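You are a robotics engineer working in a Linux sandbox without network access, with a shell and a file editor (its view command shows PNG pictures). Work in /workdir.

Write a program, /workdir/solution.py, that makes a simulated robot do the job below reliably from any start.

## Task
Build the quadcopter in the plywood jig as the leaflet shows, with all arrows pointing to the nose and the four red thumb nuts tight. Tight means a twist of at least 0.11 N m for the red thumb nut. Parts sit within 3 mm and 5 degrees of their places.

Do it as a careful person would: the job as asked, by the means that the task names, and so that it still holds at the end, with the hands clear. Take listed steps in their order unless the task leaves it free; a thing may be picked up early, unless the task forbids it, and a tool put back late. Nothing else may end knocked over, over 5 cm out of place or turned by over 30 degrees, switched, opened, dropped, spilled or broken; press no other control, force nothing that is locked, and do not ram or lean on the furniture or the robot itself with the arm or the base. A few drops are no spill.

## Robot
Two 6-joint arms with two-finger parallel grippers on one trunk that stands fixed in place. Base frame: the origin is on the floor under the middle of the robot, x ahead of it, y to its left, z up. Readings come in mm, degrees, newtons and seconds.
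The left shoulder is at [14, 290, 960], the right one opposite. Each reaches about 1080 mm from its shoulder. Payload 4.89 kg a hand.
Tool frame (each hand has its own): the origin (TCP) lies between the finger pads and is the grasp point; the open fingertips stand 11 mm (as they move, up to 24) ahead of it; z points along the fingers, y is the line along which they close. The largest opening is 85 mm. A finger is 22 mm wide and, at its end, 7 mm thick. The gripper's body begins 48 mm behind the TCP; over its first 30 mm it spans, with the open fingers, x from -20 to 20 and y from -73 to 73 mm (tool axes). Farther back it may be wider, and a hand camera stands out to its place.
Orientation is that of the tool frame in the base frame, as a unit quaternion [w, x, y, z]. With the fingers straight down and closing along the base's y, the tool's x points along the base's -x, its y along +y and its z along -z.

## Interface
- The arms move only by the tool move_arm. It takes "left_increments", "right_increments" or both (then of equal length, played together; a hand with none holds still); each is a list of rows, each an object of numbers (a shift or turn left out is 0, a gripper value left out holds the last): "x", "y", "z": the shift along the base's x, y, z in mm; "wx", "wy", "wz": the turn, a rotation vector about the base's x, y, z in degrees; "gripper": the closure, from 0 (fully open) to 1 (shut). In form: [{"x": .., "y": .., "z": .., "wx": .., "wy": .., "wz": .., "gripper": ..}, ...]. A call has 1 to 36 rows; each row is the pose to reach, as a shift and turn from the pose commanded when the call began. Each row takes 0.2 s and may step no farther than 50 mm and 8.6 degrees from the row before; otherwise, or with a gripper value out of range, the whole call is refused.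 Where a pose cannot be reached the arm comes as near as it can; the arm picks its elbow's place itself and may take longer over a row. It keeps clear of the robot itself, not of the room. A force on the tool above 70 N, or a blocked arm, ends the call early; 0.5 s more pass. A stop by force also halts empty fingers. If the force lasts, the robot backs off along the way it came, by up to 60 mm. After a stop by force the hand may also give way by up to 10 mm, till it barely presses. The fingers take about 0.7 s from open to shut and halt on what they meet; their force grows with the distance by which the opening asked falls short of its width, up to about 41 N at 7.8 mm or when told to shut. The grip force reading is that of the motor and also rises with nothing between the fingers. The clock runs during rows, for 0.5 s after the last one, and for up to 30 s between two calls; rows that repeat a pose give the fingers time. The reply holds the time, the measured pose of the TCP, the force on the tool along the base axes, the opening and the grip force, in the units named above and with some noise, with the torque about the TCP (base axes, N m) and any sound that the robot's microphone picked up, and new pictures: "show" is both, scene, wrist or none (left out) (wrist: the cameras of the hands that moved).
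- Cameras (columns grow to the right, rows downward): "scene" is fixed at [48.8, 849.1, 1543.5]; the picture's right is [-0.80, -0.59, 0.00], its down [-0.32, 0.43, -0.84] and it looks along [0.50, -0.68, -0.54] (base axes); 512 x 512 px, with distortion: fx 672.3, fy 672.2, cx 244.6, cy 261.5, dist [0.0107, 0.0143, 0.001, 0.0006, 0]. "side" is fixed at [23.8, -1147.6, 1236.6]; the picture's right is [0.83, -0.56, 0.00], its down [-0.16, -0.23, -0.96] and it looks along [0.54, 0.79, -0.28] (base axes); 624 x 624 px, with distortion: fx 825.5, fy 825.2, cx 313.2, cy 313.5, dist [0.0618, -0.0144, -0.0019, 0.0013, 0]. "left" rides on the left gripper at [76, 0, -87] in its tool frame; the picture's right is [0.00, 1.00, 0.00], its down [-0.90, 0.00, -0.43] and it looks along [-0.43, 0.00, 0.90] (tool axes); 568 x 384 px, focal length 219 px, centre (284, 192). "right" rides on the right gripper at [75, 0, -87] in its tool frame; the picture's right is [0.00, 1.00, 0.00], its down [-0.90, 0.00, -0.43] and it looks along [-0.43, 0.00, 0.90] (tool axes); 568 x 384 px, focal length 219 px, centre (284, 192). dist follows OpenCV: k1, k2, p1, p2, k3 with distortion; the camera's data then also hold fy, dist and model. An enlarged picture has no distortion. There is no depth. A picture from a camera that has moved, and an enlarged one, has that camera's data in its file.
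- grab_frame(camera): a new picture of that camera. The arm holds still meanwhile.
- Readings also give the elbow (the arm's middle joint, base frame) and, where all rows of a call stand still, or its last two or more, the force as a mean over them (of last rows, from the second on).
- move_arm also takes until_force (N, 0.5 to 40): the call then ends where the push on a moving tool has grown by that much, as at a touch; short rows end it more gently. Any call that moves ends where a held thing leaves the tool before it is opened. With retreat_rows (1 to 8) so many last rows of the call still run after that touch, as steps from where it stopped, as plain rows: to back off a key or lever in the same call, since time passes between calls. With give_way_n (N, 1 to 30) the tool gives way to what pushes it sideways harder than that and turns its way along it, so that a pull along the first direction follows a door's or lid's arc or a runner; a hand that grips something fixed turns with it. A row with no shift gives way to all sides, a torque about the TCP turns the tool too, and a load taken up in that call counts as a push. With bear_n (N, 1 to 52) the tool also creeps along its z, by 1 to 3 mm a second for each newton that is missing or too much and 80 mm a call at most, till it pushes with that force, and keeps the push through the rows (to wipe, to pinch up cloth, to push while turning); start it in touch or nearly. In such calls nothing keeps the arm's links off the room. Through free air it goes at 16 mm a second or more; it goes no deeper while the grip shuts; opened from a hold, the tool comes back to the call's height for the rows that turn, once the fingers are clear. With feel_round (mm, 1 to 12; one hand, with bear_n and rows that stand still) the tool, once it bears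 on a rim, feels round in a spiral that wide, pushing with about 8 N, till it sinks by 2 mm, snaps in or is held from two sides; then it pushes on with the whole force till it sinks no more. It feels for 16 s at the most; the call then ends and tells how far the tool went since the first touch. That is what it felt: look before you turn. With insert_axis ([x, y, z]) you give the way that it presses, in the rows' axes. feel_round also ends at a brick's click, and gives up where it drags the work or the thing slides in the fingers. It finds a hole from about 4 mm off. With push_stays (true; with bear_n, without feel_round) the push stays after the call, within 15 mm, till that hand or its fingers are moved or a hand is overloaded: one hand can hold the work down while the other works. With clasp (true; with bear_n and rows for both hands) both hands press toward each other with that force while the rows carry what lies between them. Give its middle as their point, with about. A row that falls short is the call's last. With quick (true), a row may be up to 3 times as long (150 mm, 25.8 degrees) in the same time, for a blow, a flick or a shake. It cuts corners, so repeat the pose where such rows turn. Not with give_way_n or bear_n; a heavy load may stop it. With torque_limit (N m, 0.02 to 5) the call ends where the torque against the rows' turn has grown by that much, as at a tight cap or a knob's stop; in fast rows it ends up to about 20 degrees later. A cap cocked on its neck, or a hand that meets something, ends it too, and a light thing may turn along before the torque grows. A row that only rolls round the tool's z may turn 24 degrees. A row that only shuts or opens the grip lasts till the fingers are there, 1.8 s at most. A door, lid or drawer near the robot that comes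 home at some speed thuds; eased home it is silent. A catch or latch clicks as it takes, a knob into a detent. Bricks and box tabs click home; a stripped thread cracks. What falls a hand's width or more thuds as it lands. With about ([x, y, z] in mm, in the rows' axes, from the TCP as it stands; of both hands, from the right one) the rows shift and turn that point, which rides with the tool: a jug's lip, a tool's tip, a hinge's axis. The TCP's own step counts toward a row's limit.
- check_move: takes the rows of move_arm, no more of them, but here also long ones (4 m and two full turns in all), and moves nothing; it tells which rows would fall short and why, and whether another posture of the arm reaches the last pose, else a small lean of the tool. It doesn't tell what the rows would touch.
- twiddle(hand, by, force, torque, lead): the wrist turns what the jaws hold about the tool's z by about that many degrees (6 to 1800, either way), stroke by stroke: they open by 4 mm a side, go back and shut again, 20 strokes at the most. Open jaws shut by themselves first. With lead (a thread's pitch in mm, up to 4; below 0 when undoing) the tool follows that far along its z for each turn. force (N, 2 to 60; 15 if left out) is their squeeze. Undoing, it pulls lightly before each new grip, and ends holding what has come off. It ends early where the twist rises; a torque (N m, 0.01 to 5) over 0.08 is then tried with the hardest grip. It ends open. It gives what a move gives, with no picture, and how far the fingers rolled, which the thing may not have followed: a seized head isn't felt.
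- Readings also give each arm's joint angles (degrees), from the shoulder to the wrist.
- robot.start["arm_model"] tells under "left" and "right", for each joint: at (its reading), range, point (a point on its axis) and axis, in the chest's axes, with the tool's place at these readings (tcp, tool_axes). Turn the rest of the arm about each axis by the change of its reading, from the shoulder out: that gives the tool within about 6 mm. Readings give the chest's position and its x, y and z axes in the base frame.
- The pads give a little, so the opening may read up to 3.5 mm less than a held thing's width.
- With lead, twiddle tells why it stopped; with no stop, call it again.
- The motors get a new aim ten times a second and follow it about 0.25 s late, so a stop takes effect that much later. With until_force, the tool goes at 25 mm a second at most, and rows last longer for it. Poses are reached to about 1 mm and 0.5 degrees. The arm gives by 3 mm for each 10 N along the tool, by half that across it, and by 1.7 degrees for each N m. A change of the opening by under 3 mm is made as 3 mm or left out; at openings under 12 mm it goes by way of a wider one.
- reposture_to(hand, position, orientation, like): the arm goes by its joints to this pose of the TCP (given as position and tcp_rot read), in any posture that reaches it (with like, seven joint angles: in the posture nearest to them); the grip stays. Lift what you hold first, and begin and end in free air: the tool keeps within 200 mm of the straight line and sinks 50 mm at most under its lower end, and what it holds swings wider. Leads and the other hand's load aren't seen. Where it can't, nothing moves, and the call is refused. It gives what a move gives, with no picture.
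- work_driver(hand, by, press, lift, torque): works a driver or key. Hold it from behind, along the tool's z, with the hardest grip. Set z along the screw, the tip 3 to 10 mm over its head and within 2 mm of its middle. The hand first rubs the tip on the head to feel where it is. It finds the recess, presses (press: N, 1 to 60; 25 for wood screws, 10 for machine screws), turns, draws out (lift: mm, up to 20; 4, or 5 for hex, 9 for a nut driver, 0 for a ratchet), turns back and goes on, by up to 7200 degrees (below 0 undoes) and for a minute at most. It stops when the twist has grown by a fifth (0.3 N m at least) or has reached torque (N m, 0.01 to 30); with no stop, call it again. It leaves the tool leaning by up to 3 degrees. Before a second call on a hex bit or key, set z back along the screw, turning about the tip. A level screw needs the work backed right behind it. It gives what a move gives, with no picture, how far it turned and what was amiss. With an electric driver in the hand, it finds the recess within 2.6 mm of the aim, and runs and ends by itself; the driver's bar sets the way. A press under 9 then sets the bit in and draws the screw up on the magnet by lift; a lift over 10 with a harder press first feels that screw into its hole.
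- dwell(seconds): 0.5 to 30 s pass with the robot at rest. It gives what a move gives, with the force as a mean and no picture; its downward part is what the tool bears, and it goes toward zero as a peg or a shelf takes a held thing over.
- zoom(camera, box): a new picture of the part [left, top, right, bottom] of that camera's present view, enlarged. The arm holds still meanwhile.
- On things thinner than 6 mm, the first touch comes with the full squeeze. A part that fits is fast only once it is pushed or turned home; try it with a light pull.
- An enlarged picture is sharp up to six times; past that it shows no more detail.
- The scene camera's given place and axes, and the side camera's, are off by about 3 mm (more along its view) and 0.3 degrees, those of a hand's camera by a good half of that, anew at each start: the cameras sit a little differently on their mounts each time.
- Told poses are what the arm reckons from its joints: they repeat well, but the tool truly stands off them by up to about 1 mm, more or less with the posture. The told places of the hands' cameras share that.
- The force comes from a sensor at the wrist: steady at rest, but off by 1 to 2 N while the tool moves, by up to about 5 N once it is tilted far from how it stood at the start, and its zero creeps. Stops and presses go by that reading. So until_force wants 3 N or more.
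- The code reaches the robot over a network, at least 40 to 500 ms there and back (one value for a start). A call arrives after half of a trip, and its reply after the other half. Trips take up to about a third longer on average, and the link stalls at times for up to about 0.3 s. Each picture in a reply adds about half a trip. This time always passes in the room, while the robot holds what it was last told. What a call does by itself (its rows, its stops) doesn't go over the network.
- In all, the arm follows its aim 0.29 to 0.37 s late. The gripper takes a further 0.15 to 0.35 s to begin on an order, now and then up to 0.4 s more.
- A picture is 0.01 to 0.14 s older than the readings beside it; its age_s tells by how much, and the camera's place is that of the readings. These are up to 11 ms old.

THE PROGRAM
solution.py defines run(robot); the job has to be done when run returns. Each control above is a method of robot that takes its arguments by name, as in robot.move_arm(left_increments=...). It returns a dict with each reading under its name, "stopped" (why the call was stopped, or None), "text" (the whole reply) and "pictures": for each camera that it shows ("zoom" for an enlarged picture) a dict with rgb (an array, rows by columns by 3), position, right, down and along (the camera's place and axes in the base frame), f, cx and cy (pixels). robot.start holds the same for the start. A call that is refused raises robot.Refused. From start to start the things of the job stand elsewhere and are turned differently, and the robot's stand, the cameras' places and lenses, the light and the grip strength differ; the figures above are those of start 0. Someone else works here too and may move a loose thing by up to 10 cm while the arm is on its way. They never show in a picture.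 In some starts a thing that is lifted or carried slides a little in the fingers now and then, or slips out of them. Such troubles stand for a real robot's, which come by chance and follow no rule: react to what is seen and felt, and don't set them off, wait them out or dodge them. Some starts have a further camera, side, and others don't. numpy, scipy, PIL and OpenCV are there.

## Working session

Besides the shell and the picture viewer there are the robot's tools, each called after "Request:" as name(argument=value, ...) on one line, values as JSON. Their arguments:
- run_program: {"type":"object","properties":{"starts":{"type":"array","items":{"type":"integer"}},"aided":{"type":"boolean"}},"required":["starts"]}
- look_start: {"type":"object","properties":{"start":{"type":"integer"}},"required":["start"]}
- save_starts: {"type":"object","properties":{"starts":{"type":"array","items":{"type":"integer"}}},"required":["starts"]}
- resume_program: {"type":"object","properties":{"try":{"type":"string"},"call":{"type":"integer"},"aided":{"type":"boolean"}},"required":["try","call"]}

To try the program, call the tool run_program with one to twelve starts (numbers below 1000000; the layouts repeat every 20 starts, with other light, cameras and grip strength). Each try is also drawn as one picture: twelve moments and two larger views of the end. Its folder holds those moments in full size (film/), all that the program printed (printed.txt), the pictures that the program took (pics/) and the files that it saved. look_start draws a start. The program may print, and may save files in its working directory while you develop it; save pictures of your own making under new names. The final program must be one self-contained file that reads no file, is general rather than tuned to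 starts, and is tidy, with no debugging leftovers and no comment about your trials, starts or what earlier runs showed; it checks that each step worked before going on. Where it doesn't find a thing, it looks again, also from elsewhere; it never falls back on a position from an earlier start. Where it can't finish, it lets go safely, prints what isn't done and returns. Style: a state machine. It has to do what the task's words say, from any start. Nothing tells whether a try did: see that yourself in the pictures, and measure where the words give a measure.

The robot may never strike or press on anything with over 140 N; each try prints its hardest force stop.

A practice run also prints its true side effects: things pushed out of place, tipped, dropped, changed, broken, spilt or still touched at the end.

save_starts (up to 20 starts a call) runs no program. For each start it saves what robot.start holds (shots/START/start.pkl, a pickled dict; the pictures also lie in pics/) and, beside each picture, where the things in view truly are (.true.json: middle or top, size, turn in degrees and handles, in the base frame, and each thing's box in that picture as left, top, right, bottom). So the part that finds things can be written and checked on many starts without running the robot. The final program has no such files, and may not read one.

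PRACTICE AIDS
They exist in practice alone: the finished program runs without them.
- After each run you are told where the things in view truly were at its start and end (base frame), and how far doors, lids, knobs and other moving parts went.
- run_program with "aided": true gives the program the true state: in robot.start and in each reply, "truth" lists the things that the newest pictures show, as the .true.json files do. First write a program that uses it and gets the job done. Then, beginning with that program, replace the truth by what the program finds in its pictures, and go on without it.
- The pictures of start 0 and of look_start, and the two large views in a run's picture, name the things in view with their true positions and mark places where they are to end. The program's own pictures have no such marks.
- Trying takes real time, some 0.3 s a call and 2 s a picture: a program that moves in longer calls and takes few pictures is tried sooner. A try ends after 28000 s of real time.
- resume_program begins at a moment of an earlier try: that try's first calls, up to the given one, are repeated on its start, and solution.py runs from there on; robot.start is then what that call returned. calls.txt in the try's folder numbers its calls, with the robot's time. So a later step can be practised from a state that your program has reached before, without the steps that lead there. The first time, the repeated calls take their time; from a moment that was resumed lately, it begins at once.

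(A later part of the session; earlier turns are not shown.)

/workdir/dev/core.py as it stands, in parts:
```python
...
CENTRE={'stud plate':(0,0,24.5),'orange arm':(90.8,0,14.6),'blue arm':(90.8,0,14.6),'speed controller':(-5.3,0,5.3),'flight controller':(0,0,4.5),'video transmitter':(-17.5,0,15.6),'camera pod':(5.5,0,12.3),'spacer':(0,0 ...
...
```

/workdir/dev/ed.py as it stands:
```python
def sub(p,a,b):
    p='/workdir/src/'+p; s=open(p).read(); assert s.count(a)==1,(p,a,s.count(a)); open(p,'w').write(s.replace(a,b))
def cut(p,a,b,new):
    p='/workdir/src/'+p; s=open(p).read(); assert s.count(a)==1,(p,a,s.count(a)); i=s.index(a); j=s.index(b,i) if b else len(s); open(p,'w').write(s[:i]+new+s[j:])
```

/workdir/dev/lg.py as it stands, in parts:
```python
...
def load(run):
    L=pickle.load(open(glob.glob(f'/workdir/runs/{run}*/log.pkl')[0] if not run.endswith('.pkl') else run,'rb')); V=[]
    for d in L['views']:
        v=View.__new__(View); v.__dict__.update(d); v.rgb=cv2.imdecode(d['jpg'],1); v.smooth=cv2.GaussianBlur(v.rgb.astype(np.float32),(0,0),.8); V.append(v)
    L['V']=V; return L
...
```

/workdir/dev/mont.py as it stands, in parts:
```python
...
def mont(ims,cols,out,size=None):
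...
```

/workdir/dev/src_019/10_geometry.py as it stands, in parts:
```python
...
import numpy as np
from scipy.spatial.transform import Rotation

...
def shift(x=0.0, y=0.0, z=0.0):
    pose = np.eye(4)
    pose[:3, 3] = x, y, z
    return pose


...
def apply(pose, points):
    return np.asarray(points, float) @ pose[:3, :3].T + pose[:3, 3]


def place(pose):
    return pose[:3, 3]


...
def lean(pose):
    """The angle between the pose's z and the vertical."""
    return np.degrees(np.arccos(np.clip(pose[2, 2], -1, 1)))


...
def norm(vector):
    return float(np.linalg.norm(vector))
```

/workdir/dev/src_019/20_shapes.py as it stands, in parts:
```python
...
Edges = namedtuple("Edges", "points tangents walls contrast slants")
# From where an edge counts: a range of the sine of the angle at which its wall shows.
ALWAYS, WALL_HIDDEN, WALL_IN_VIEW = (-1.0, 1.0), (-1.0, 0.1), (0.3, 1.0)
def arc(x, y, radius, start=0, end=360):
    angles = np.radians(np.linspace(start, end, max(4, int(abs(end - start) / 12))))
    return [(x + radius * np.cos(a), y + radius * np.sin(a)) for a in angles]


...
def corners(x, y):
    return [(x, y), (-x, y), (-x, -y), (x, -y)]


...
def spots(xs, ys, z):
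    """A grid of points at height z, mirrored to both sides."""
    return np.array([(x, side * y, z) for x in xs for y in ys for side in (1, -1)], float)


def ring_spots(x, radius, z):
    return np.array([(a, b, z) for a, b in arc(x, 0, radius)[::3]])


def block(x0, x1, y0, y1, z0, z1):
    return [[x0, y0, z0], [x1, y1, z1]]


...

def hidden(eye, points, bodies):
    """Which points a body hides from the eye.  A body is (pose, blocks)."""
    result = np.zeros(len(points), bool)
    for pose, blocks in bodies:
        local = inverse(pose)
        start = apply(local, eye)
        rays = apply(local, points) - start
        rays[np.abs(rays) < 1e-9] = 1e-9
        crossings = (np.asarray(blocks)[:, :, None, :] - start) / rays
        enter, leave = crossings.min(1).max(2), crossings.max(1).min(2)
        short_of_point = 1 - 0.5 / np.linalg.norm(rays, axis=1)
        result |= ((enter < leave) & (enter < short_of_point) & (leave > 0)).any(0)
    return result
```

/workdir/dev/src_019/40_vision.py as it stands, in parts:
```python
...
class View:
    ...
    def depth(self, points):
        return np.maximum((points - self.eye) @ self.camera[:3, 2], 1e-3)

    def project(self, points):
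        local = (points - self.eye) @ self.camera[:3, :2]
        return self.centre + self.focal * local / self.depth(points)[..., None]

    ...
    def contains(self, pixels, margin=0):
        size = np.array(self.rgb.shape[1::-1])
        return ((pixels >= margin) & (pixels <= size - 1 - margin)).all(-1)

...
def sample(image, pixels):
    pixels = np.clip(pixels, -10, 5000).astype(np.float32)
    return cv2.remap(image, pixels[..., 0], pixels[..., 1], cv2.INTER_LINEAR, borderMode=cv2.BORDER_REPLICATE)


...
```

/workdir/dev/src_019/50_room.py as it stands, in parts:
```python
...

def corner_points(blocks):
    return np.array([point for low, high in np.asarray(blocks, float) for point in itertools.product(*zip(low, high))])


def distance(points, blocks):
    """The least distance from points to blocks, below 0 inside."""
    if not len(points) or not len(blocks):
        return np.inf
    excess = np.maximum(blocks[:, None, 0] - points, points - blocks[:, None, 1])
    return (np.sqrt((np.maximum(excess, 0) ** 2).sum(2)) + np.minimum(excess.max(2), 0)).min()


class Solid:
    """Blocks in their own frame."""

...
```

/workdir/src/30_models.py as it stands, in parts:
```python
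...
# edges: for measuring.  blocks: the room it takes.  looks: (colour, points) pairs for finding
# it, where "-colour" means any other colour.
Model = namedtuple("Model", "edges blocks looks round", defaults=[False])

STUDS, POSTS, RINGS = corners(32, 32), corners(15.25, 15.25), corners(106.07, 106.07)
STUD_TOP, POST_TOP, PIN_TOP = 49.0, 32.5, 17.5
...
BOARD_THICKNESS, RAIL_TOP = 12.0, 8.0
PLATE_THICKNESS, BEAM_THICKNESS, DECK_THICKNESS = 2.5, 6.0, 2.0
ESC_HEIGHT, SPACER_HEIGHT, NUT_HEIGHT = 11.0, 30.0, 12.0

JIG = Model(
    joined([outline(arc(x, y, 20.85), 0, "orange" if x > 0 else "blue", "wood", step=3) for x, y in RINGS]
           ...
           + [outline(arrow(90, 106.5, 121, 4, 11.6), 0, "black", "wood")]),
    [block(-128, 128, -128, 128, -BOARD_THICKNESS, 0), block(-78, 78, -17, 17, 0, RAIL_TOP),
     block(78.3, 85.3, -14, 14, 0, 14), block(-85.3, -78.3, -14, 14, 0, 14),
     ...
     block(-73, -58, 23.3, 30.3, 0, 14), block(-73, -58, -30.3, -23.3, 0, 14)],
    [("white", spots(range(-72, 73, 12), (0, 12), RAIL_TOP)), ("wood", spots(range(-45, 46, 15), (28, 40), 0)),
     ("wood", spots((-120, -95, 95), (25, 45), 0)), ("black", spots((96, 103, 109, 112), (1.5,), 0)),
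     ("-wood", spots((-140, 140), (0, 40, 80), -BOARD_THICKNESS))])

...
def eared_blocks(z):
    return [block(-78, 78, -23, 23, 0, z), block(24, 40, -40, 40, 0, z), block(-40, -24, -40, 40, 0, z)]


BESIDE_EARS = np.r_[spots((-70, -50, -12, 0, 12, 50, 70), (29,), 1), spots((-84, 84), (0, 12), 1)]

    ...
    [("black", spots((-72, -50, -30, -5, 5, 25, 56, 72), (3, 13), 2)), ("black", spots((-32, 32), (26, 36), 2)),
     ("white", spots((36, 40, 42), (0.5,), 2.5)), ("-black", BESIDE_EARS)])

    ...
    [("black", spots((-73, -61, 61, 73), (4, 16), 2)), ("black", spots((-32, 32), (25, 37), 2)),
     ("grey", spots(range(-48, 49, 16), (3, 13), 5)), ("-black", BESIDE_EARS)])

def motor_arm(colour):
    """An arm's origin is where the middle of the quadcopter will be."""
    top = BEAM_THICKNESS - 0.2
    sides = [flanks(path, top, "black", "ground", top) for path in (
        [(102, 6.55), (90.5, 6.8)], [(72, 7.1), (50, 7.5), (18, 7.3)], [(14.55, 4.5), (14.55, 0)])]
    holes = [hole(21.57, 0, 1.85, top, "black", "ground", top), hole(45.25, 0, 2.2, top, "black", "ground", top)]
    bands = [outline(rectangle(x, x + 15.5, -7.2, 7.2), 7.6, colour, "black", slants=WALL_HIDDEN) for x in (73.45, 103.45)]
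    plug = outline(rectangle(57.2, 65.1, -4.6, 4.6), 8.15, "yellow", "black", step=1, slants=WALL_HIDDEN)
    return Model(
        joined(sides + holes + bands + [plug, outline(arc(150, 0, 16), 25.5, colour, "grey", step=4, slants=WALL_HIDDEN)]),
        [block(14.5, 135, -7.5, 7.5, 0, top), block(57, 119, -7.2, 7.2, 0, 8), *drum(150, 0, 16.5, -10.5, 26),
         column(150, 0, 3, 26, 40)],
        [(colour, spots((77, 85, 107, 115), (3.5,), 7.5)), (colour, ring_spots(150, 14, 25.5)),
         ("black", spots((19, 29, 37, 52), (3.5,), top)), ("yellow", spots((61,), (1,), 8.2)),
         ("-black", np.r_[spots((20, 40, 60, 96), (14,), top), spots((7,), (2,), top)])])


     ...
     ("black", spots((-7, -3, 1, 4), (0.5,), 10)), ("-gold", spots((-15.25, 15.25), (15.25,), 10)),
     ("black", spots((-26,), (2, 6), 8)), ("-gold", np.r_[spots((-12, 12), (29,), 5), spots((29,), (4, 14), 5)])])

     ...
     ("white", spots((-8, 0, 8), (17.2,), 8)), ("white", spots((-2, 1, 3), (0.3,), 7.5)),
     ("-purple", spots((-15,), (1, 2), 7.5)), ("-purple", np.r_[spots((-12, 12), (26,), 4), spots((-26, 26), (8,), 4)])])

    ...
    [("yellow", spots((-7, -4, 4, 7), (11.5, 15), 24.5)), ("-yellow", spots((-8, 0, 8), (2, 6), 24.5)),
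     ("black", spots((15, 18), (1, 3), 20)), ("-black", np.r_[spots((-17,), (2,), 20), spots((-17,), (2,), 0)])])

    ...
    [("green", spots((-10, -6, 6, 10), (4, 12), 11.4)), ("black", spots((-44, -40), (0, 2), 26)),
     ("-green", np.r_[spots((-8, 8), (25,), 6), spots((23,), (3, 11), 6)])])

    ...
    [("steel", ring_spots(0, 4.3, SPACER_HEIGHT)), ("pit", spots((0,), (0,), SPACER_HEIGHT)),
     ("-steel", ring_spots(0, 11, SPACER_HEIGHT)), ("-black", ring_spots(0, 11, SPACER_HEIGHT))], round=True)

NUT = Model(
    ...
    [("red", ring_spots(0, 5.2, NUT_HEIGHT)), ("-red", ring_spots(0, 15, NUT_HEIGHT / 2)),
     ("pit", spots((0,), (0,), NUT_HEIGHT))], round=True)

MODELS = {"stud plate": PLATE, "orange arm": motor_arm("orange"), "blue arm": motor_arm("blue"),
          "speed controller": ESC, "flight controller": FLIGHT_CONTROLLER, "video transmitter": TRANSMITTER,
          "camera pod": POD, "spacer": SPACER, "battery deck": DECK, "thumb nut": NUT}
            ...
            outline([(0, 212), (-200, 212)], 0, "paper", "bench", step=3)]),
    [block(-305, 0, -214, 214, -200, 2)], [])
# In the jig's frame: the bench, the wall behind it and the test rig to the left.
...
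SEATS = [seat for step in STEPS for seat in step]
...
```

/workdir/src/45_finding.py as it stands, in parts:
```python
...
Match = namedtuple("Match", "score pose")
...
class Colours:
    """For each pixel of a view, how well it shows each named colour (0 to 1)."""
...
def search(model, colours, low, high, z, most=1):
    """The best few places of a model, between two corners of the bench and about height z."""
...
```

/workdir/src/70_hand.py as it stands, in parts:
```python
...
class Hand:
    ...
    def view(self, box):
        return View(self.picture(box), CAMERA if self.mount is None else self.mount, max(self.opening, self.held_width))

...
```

View /workdir/v/a.png

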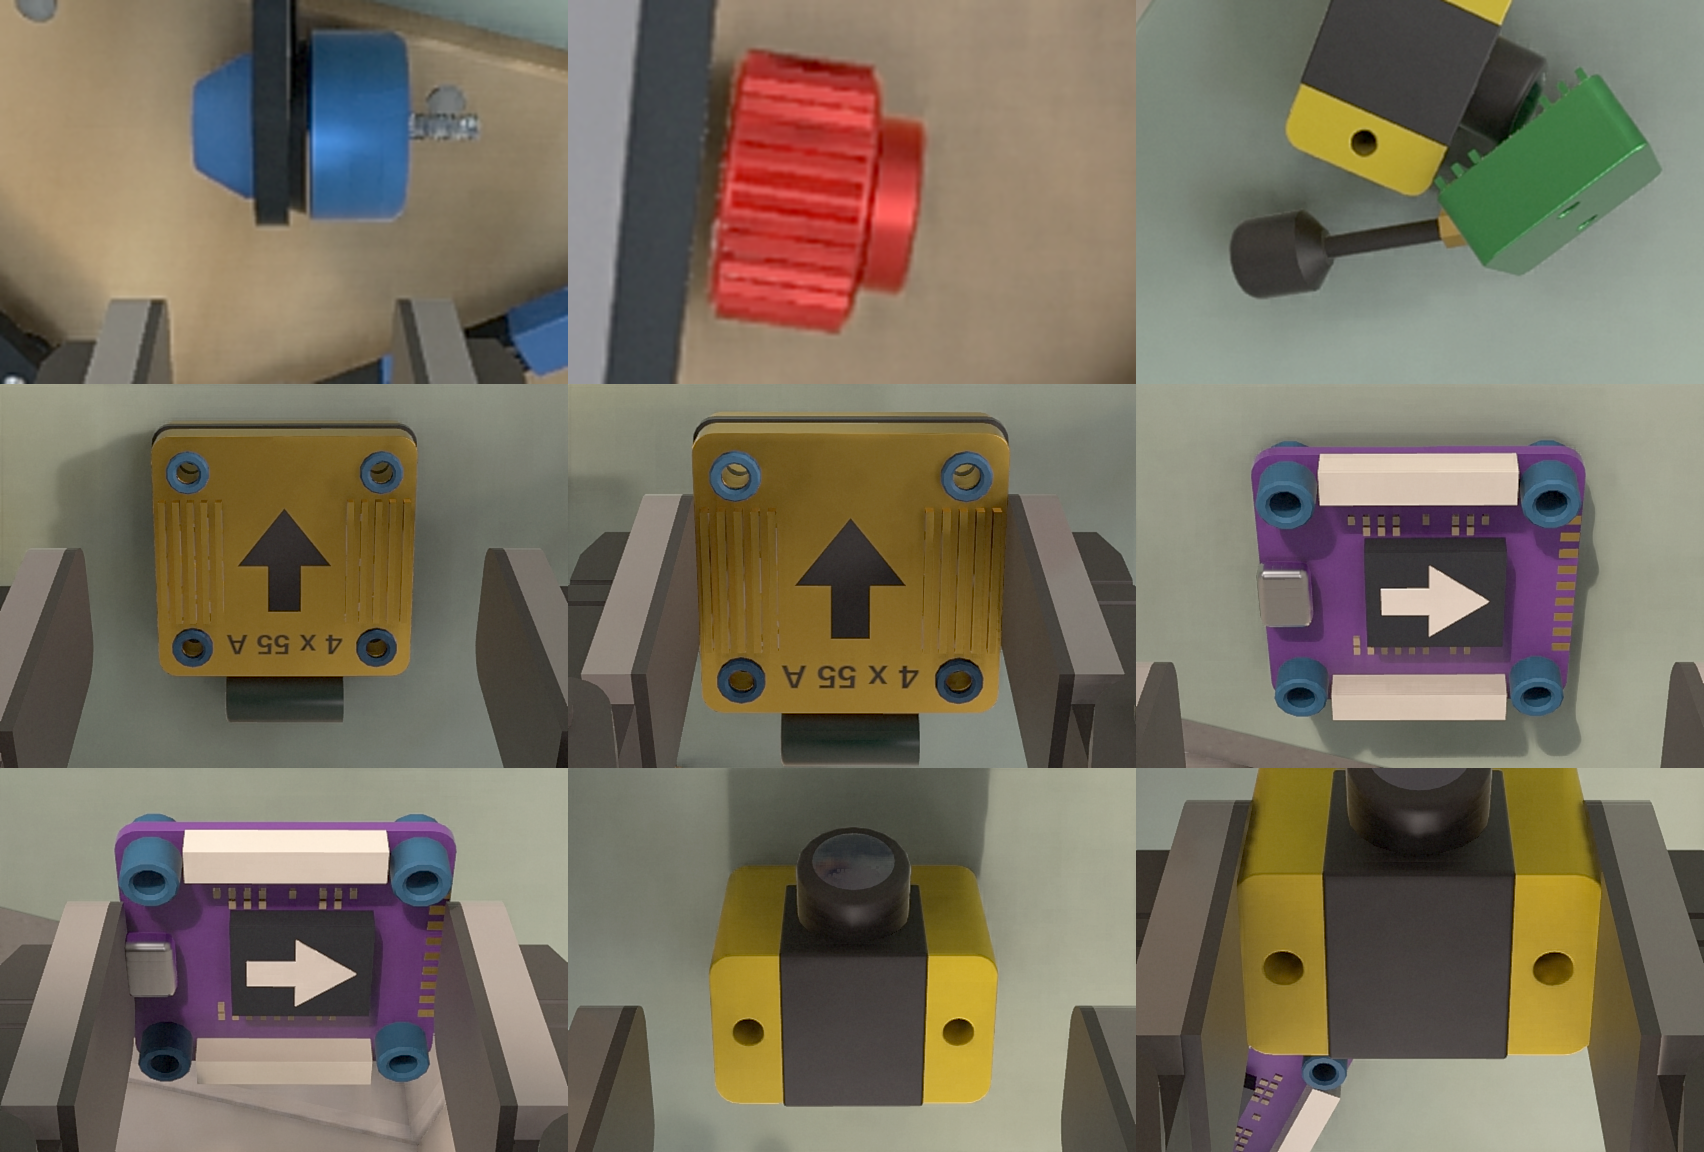

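```bash
cd /workdir; cp -r src dev/src_020; cd dev; python - <<'E'
from ed import *
sub('10_geometry.py',"from scipy.spatial.transform import Rotation","from scipy.spatial import ConvexHull\nfrom scipy.spatial.transform import Rotation")
sub('20_shapes.py','''def hidden(eye, points, bodies):''','''def corner_points(blocks):
    return np.array([point for low, high in np.asarray(blocks, float) for point in itertools.product(*zip(low, high))])


def slab(colour, *bounds):
    return Lump(colour, corner_points([block(*bounds)]))


def rod(colour, start, end, radius, end_radius=None):
    ring = np.array(arc(0, 0, 1, 0, 348)[::2]) @ np.linalg.svd([np.subtract(end, start)])[2][1:]
    return Lump(colour, np.r_[start + radius * ring, end + (end_radius or radius) * ring])


def hidden(eye, points, bodies):''')
sub('20_shapes.py','''# From where an edge counts''','''# A convex piece of one colour.
Lump = namedtuple("Lump", "colour corners")
# From where an edge counts''')
cut('50_room.py','def corner_points(blocks):','def distance(','')
sub('30_models.py','''# it, where "-colour" means any other colour.
Model = namedtuple("Model", "edges blocks looks round", defaults=[False])''','''# it upright, where "-colour" means any other colour.  lumps: for finding it in any attitude,
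# the most telling one first.
Model = namedtuple("Model", "edges blocks looks lumps round", defaults=[False])''')
sub('30_models.py','''     ("-wood", spots((-140, 140), (0, 40, 80), -BOARD_THICKNESS))])''','''     ("-wood", spots((-140, 140), (0, 40, 80), -BOARD_THICKNESS))],
    [slab("steel", *np.transpose(bounds).ravel()) for bounds in NEST])''')
cut('30_models.py','''    [block(-128, 128, -128, 128, -BOARD''','''    [("white", spots(range(-72''','''    [block(-128, 128, -128, 128, -BOARD_THICKNESS, 0), *NEST],\n''')
sub('30_models.py','''JIG = Model(''','''NEST = [block(-78, 78, -17, 17, 0, RAIL_TOP), block(78.3, 85.3, -14, 14, 0, 14), block(-85.3, -78.3, -14, 14, 0, 14),
        block(58, 73, 18.3, 25.3, 0, 14), block(58, 73, -25.3, -18.3, 0, 14),
        block(-73, -58, 23.3, 30.3, 0, 14), block(-73, -58, -30.3, -23.3, 0, 14)]
JIG = Model(''')
sub('30_models.py','''BESIDE_EARS = ''','''def eared_lumps(z):
    return [slab("black", *np.transpose(bounds).ravel()) for bounds in eared_blocks(z)]


BESIDE_EARS = ''')
sub('30_models.py','''     ("white", spots((36, 40, 42), (0.5,), 2.5)), ("-black", BESIDE_EARS)])''','''     ("white", spots((36, 40, 42), (0.5,), 2.5)), ("-black", BESIDE_EARS)],
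    eared_lumps(PLATE_THICKNESS) + [slab("steel", 33, 45, -3.5, 3.5, 0.5, 2.7)]
    + [rod("steel", (x, y, 2), (x, y, STUD_TOP), 2) for x, y in STUDS])''')
sub('30_models.py','''(3, 13), 5)), ("-black", BESIDE_EARS)])''','''(3, 13), 5)), ("-black", BESIDE_EARS)],
    [slab("steel", -54.8, 54.8, -17.8, 17.8, 1, 4.6)] + eared_lumps(DECK_THICKNESS))''')
sub('30_models.py','''spots((7,), (2,), top)])])''','''spots((7,), (2,), top)])],
        [rod(colour, (150, 0, 9.5), (150, 0, 25.7), 16), rod(colour, (150, 0, 0), (150, 0, -10.5), 12.5, 7.5),
         rod("black", (150, 0, 0), (150, 0, 9.5), 16.5, 15), slab("black", 14.5, 136, -7.2, 7.2, 0, top),
         slab("yellow", 57.2, 65.1, -4.6, 4.6, 5, 8.2), rod("steel", (150, 0, 25), (150, 0, 39), 2.5)]
        + [slab(colour, x, x + 15.5, -7.4, 7.4, -0.5, 7.6) for x in (73.45, 103.45)])''')
sub('30_models.py','''spots((29,), (4, 14), 5)])])''','''spots((29,), (4, 14), 5)])],
    [slab("yellow", -21, 21, -21, 21, 0, 9.4), slab("black", -9, 5, -3.5, 3.5, 9, 9.6), rod("black", (-26, -10, 5), (-26, 10, 5), 5)]
    + [rod("blue", (x, y, 9), (x, y, 10.4), 3.3) for x, y in POSTS])''')
sub('30_models.py','''spots((-26, 26), (8,), 4)])])''','''spots((-26, 26), (8,), 4)])],
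    [slab("purple", -19.5, 19.5, -19.5, 19.5, 2.8, 4.5), slab("black", -6.5, 10.5, -7, 7, 4, 7.3),
     slab("steel", -4.6, 7, -2.5, 2.5, 7, 7.5), slab("steel", -19.7, -13.5, -4, 4, 4, 7.5)]
    + [slab("steel", -11.3, 11.3, y, y + 4.6, 4, 8.2) for y in (15, -19.6)] + [rod("blue", (x, y, 0), (x, y, 8.3), 3.3) for x, y in POSTS])''')
sub('30_models.py','''spots((-17,), (2,), 0)])])''','''spots((-17,), (2,), 0)])],
    [slab("yellow", -11, 11, -17.5, 17.5, 0, 24.4), slab("black", -11.2, 11.2, -9, 9, 4.5, 24.6), rod("black", (9, 0, 13), (19, 0, 17.5), 6.5)])''')
sub('30_models.py','''spots((23,), (3, 11), 6)])])''','''spots((23,), (3, 11), 6)])],
    [slab("green", -14, 14, -16, 16, 0, 12), rod("black", (-16, 0, 8), (-36, 0, 20), 1.7), rod("black", (-36, 0, 20), (-46, 0, 26), 6)])''')
sub('30_models.py','''ring_spots(0, 11, SPACER_HEIGHT))], round=True)''','''ring_spots(0, 11, SPACER_HEIGHT))],
    [rod("steel", (0, 0, 0), (0, 0, SPACER_HEIGHT), 6)], round=True)''')
sub('30_models.py','''spots((0,), (0,), NUT_HEIGHT))], round=True)''','''spots((0,), (0,), NUT_HEIGHT))],
    [rod("red", (0, 0, 3), (0, 0, NUT_HEIGHT), 7.9), rod("red", (0, 0, 0), (0, 0, 3), 5)], round=True)''')
sub('30_models.py','''-200, 2)], [])''','''-200, 2)], [], [])''')
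E
cat > ../src/47_fallen.py <<'E'
# ---------------------------------------------------------------- finding a part that has fallen

# Points spread evenly over a part's surface, about its heart: the middle of its first lump.
Skin = namedtuple("Skin", "heart points normals colours")


@functools.cache
def skin_of(kind, count):
    lumps = MODELS[kind].lumps
    hulls = [ConvexHull(lump.corners) for lump in lumps]
    faces = [(hull.points[face], plane[:3], lump.colour)
             for hull, lump in zip(hulls, lumps) for face, plane in zip(hull.simplices, hull.equations)]
    triangles, normals, colours = map(np.array, zip(*faces))
    areas = np.cumsum(np.linalg.norm(np.cross(*(triangles[:, 1:] - triangles[:, :1]).swapaxes(0, 1)), axis=1))
    index = np.arange(count) + 0.5
    face = np.searchsorted(areas, index * areas[-1] / count)
    a, b = np.sqrt(index * 0.7548777 % 1), index * 0.5698403 % 1
    points = np.einsum("nk,nkd->nd", np.c_[1 - a, a * (1 - b), a * b], triangles[face])
    probes = np.c_[points + 0.05 * normals[face], np.ones(count)]
    outside = np.all([(probes @ hull.equations.T).max(1) > 0 for hull in hulls], axis=0)
    heart = lumps[0].corners.mean(0)
    return Skin(heart, points[outside] - heart, normals[face][outside], colours[face][outside])


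def silhouette(view, point_sets, margin=0):
    """A mask of the convex hulls of point sets, grown by a margin in mm."""
    mask = np.zeros(view.rgb.shape[:2], np.uint8)
    for points in point_sets:
        depths = view.depth(points)
        if depths.min() > 10:
            hull = cv2.convexHull(np.rint(view.project(points)).astype(np.int32))
            cv2.fillConvexPoly(mask, hull, 1)
            if margin:
                cv2.polylines(mask, [hull], True, 1, int(2 * margin * view.focal / depths.mean()) + 1)
    return mask


class Evidence:
    """What a view says for and against a part's colours, pixel by pixel.

    A colour that the known (pose, lumps) things account for says nothing.
    """

    def __init__(self, kind, view, known):
        self.kind, self.view, shades = kind, view, Colours(view)
        self.names = list(dict.fromkeys(lump.colour for lump in MODELS[kind].lumps))
        known = [Lump(lump.colour, apply(pose, lump.corners)) for pose, lumps in known for lump in lumps]
        taken = [silhouette(view, [lump.corners for lump in known if lump.colour == name], 2) for name in self.names]
        self.pro = np.array([shades.free * shades[name] * (1 - mask) for name, mask in zip(self.names, taken)])
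        self.con = np.array([shades.free * (1 - shades[name]) for name in self.names])

    def scale(self, point):
        """Pixels for each mm at a point."""
        return self.view.focal / max(self.view.depth(point), 50)

    def spottiness(self, points, radius):
        """How much more of the part's main colour shows at points than around them."""
        sigma = radius * self.scale(points.mean((0, 1)))
        inner, outer = (cv2.GaussianBlur(self.pro[0], (0, 0), factor * sigma) for factor in (0.5, 1.5))
        pixels = self.view.project(points)
        return sample(inner - outer, pixels), self.view.contains(pixels)

    def weigh(self, skin, rotations, hearts, blur):
        """For each pose, the sum of the evidence under the part's skin, and the most that it could be."""
        view, (rows, columns), middle = self.view, self.pro.shape[1:], hearts.mean(0)
        sigma = max(blur * self.scale(middle), 0.3)
        maps = np.concatenate([cv2.GaussianBlur(image, (0, 0), sigma) for image in self.pro - self.con])
        offsets = (hearts - view.eye).astype(np.float32)
        rotations, points, normals, axes = (array.astype(np.float32) for array in (rotations, skin.points, skin.normals, view.camera[:3, :3]))
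        x, y, z = ((axes.T @ rotations) @ points.T + (offsets @ axes)[:, :, None]).swapaxes(0, 1)
        facing = -(np.einsum("kd,kde->ke", offsets, rotations) @ normals.T + (points * normals).sum(1))
        areas = np.maximum(facing, 0) / np.maximum(z, 10) ** 3 * float(view.depth(middle)) ** 2
        u, v = (float(centre) + view.focal * side / np.maximum(z, 10) for centre, side in zip(view.centre, (x, y)))
        areas *= (u > 0) & (u < columns - 1) & (v > 0) & (v < rows - 1)
        layers = np.array([rows * self.names.index(name) for name in skin.colours], np.float32)
        return (areas * cv2.remap(maps, u, v + layers, cv2.INTER_LINEAR)).sum(1), areas.sum(1)

    def overlap(self, pose):
        """How many pixels of the main colour lie on the part, and how many just beside it."""
        lumps = [apply(pose, lump.corners) for lump in MODELS[self.kind].lumps]
        inside, near, around = (silhouette(self.view, lumps, margin) for margin in (0, 1.5, 6))
        return np.array([(self.pro[0] * inside).sum(), (self.pro[0] * (around - near)).sum()])


def likely_places(kind, evidence, low, high, level, most):
    """Where the part's heart may be, between two corners of the bench."""
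    radius = np.sort(np.ptp(MODELS[kind].lumps[0].corners, axis=0))[1] / 2
    xs, ys = (np.arange(low[k], high[k], 2.5) for k in (0, 1))
    grid = np.stack(np.meshgrid(xs, ys, level + np.arange(7, 75, 6), indexing="ij"), -1)
    values, seen = zip(*(each.spottiness(grid.reshape(len(xs), -1, 3), radius) for each in evidence))
    values = (np.sum(np.multiply(values, seen), 0) / np.maximum(np.sum(seen, 0), 1)).reshape(grid.shape[:3])
    values *= 1 - (grid[..., 2] - level) / 300
    places = []
    while len(places) < most and values.max() > 0.1:
        places.append(grid[np.unravel_index(np.argmax(values), values.shape)])
        values[np.linalg.norm(grid[..., :2] - places[-1][:2], axis=-1) < 2 * radius + 8] = 0
    return places


def climb(kind, evidence, rotations, hearts, level, strides):
    """Move poses uphill by random steps of falling size in mm, keeping ever fewer.  Gives the best as a Match."""
    rng = np.random.default_rng(0)
    for stride, keep, count in strides:
        skin = skin_of(kind, count)
        levers = np.sqrt((skin.points ** 2).sum(1).mean() - (skin.points ** 2).mean(0))
        for _ in range(4):
            steps = stride * rng.normal(size=(len(hearts), 1 if len(hearts) > keep * 20 else 30, 6))
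            steps[:, 0] = 0
            turns = Rotation.from_rotvec(steps[..., 3:].reshape(-1, 3) / levers).as_matrix()
            tried = np.repeat(rotations, steps.shape[1], 0) @ turns, (hearts[:, None] + 0.7 * steps[..., :3]).reshape(-1, 3)
            sums, bounds = np.sum([each.weigh(skin, *tried, stride) for each in evidence], axis=0)
            sunk = np.maximum(level - 1 - tried[1][:, 2] - (tried[0][:, 2] @ skin.points.T).min(1), 0)
            merits = (sums - 0.02 * sunk * bounds).reshape(steps.shape[:2])
            best = (merits.argmax(1) + np.arange(len(merits)) * steps.shape[1])[np.argsort(-merits.max(1))[:keep]]
            rotations, hearts = tried[0][best], tried[1][best]
    pose = shift(*hearts[0])
    pose[:3, :3] = rotations[0]
    pose = pose @ shift(*-skin.heart)
    on_it, beside_it = sum(each.overlap(pose) for each in evidence)
    return Match(float(sums[best[0]] / max(bounds[best[0]], 1e-6) * on_it / (on_it + 2 * beside_it + 1)), pose)


def find_attitude(kind, evidence, heart, level):
    """The pose of a part that lies anyhow with its heart near a place."""
    rotations = Rotation.random(500 if MODELS[kind].round else 6000, random_state=0).as_matrix()
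    return climb(kind, evidence, rotations, np.tile(heart, (len(rotations), 1)), level,
                 [(3, 24, 300), (2, 16, 400), (1.2, 8, 800), (0.6, 4, 1600), (0.3, 2, 3000)])
E
cat > t58.py <<'E'
from lg import *
import re
def known_of(st,kind,near):
    K=[(st['jig'],JIG.lumps)]+[(st['plate']@SEATS[i].pose,MODELS[SEATS[i].kind].lumps) for i in st['fitted'] if i<5]
    return K
def paint(view,kind,pose):
    im=(255*(view.rgb/255.)**.75).astype(np.uint8)
    for l in MODELS[kind].lumps:
        h=cv2.convexHull((view.project(apply(pose,l.corners))*16).astype(np.int32)); cv2.polylines(im,[h],True,(0,255,0),1,cv2.LINE_AA,4)
    return im
def cases(run):
    out=[]; cur=None
    for l in open(glob.glob(f'/workdir/runs/{run}*/debug.txt')[0]):
        if 'SCAN' in l: cur=dict(scan=eval(l.split('SCAN')[1]),close=[]); 
        elif 'DROPPED' in l:
            m=re.search(r'DROPPED (.*?) \[(.*?)\].*yaw (\S+) tilt (\S+)',l)
            if m: cur.update(kind=m[1],c=np.array(m[2].split(),float),yaw=float(m[3]),tilt=float(m[4])); out.append(cur)
        elif 'CLOSE' in l: cur['close'].append(int(l.split()[-1]))
    return out
if __name__=='__main__':
  for run in sys.argv[1:]:
    L=load(run); ims=[]
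    for c in cases(run):
        if not c['close']: continue
        V=[L['V'][i] for i in c['close']+c['scan']]; st=[s for s in L['states'] if s['call']<=V[0].call][-1]; kind=c['kind']
        V=[v for v in V if v.contains(v.project(c['c']),10)][:3]
        t=time.time(); ev=[Evidence(kind,v,known_of(st,kind,c['c'])) for v in V]; level=st['jig'][2,3]-12
        P=likely_places(kind,ev,c['c'][:2]-45,c['c'][:2]+45,level,2); t1=time.time()
        M=[find_attitude(kind,ev,p,level) for p in P]
        if not M: print(kind,'none'); continue
        m=max(M,key=lambda m:m.score)
        print(f"{kind:18s} nv {len(V)} sc {[round(x.score,2) for x in M]} err",apply(m.pose,CENTRE[kind])-c['c'],f"lean {lean(m.pose):.0f} true {c['tilt']} t {t1-t:.1f} {time.time()-t1:.1f}",'seed',P[0]-apply(m.pose,skin_of(kind,300).heart))
        ims.append(paint(V[0],kind,m.pose))
    mont([cv2.resize(i,None,fx=.75,fy=.75,interpolation=cv2.INTER_AREA) for i in ims],4,f'/workdir/v/f{run[-2:]}.png')
E
python t58.py 020_start22 020_start24 020_start34
```

```text
speed controller   nv 2 sc [0.71] err [ 0.74 -1.08 -0.76] lean 9 true 0.0 t 0.2 0.6 seed [ 0.28 -0.17 -7.31]
camera pod         nv 3 sc [0.54, 0.69] err [ 0.27 -2.33  2.6 ] lean 29 true 17.0 t 0.2 1.2 seed [-11.46  13.65  -1.  ]
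video transmitter  nv 3 sc [0.74] err [-1.26 -1.58  1.42] lean 4 true 0.0 t 0.2 0.8 seed [-1.99  1.38  0.57]
spacer             nv 3 sc [0.54, 0.55] err [ 0.05 -1.59 -3.78] lean 47 true 90.0 t 0.2 1.0 seed [ 4.98 -5.75  5.44]
spacer             nv 3 sc [0.52, 0.52] err [ 0.04 -1.15  0.83] lean 95 true 90.0 t 0.2 0.7 seed [-7.55 -1.42  0.91]
spacer             nv 3 sc [0.6] err [2.64 0.18 2.44] lean 14 true 0.0 t 0.2 0.4 seed [ 2.24 -0.01 -9.91]
spacer             nv 3 sc [0.41, 0.42] err [-37.32 -49.01  15.05] lean 119 true 0.0 t 0.2 0.8 seed [ 39.66  48.89 -16.48]
battery deck       nv 3 sc [0.55, 0.19] err [10.74 -2.55 -5.09] lean 9 true 12.0 t 0.2 0.9 seed [21.74 -7.4  -4.66]
thumb nut          nv 3 sc [0.72] err [ 0.57 -0.51  1.7 ] lean 62 true 0.0 t 0.1 0.3 seed [-0.75 -0.69 -0.94]
thumb nut          nv 3 sc [0.83] err [-1.33 -0.51 -1.3 ] lean 128 true 77.0 t 0.2 0.5 seed [ 0.22  0.35 -3.13]
speed controller   nv 3 sc [0.67] err [ 0.6  -1.28  0.86] lean 2 true 0.0 t 0.3 0.6 seed [-0.29  1.31  2.18]
flight controller  nv 3 sc [0.6] err [ 0.87 -1.05  2.41] lean 2 true 0.0 t 0.3 0.8 seed [ 1.59 -1.44  1.92]
camera pod         nv 3 sc [0.84, -0.03] err [ 0.93 -0.71  3.06] lean 4 true 0.0 t 0.2 1.0 seed [-0.45 13.36 -1.13]
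video transmitter  nv 3 sc [0.77] err [-0.03 -1.    1.73] lean 4 true 0.0 t 0.3 0.7 seed [-1.23  1.34  0.38]
spacer             nv 3 sc [-0.01] err [ 4.34  0.1  -3.67] lean 168 true 0.0 t 0.2 0.4 seed [ 0.65 -4.9  -8.84]
spacer             nv 3 sc [0.52, 0.51] err [ 3.29 -0.57  1.43] lean 10 true 0.0 t 0.2 0.8 seed [ 1.61  0.39 -8.98]
spacer             nv 3 sc [0.22, 0.25] err [ 3.   -2.05  8.34] lean 165 true 0.0 t 0.2 0.8 seed [ 12.2   12.06 -24.81]
spacer none
battery deck       nv 3 sc [0.71, 0.22] err [ 9.23 -0.04 -5.99] lean 5 true 0.0 t 0.2 0.9 seed [25.75  2.52 -2.84]
thumb nut          nv 3 sc [0.8] err [ 0.66 -1.52  2.58] lean 52 true 0.0 t 0.2 0.3 seed [  1.95   0.29 -13.02]
thumb nut          nv 3 sc [0.73] err [ 1.64 -1.1   1.82] lean 70 true 0.0 t 0.2 0.4 seed [-0.49 -0.6  -0.95]
speed controller   nv 3 sc [0.65] err [-0.57 -0.17  0.15] lean 172 true 0.0 t 0.3 0.9 seed [ 0.74  1.36 -9.45]
flight controller  nv 3 sc [0.66] err [-1.4   0.77  0.22] lean 3 true 0.0 t 0.3 0.9 seed [-1.15 -0.75  3.2 ]
camera pod         nv 3 sc [0.83, 0.51] err [ 0.61 -0.36  1.55] lean 1 true 0.0 t 0.3 0.9 seed [-12.17  -4.37  -6.02]
video transmitter  nv 3 sc [0.66] err [-16.86  -2.96  15.69] lean 107 true 115.0 t 0.3 0.7 seed [-0.65  1.44 -8.14]
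spacer             nv 3 sc [0.43, 0.43] err [8.55 2.78 8.2 ] lean 45 true 0.0 t 0.2 0.8 seed [-5.9  -2.81 -3.49]
spacer             nv 3 sc [0.7, 0.67] err [-0.21  1.48 -2.37] lean 120 true 90.0 t 0.1 0.7 seed [-4.94 -3.9  -8.19]
spacer             nv 3 sc [0.53, 0.44] err [-45.2   14.98 -20.71] lean 122 true 0.0 t 0.2 0.9 seed [ 2.74 -7.35 -9.56]
spacer             nv 2 sc [0.72, 0.72] err [0.55 0.53 0.02] lean 66 true 90.0 t 0.1 0.6 seed [ 7.08  4.31 -4.41]
battery deck       nv 3 sc [0.03, 0.45] err [ 18.32  -3.56 -31.46] lean 8 true 17.0 t 0.2 0.8 seed [-53.36   8.54  -6.27]
thumb nut          nv 3 sc [0.85, 0.42] err [0.14 1.01 0.33] lean 98 true 90.0 t 0.2 0.9 seed [-0.23  0.5  -0.61]
thumb nut          nv 3 sc [0.7] err [-0.95  1.11  2.67] lean 62 true 0.0 t 0.2 0.5 seed [ 0.27  0.   -1.89]
```

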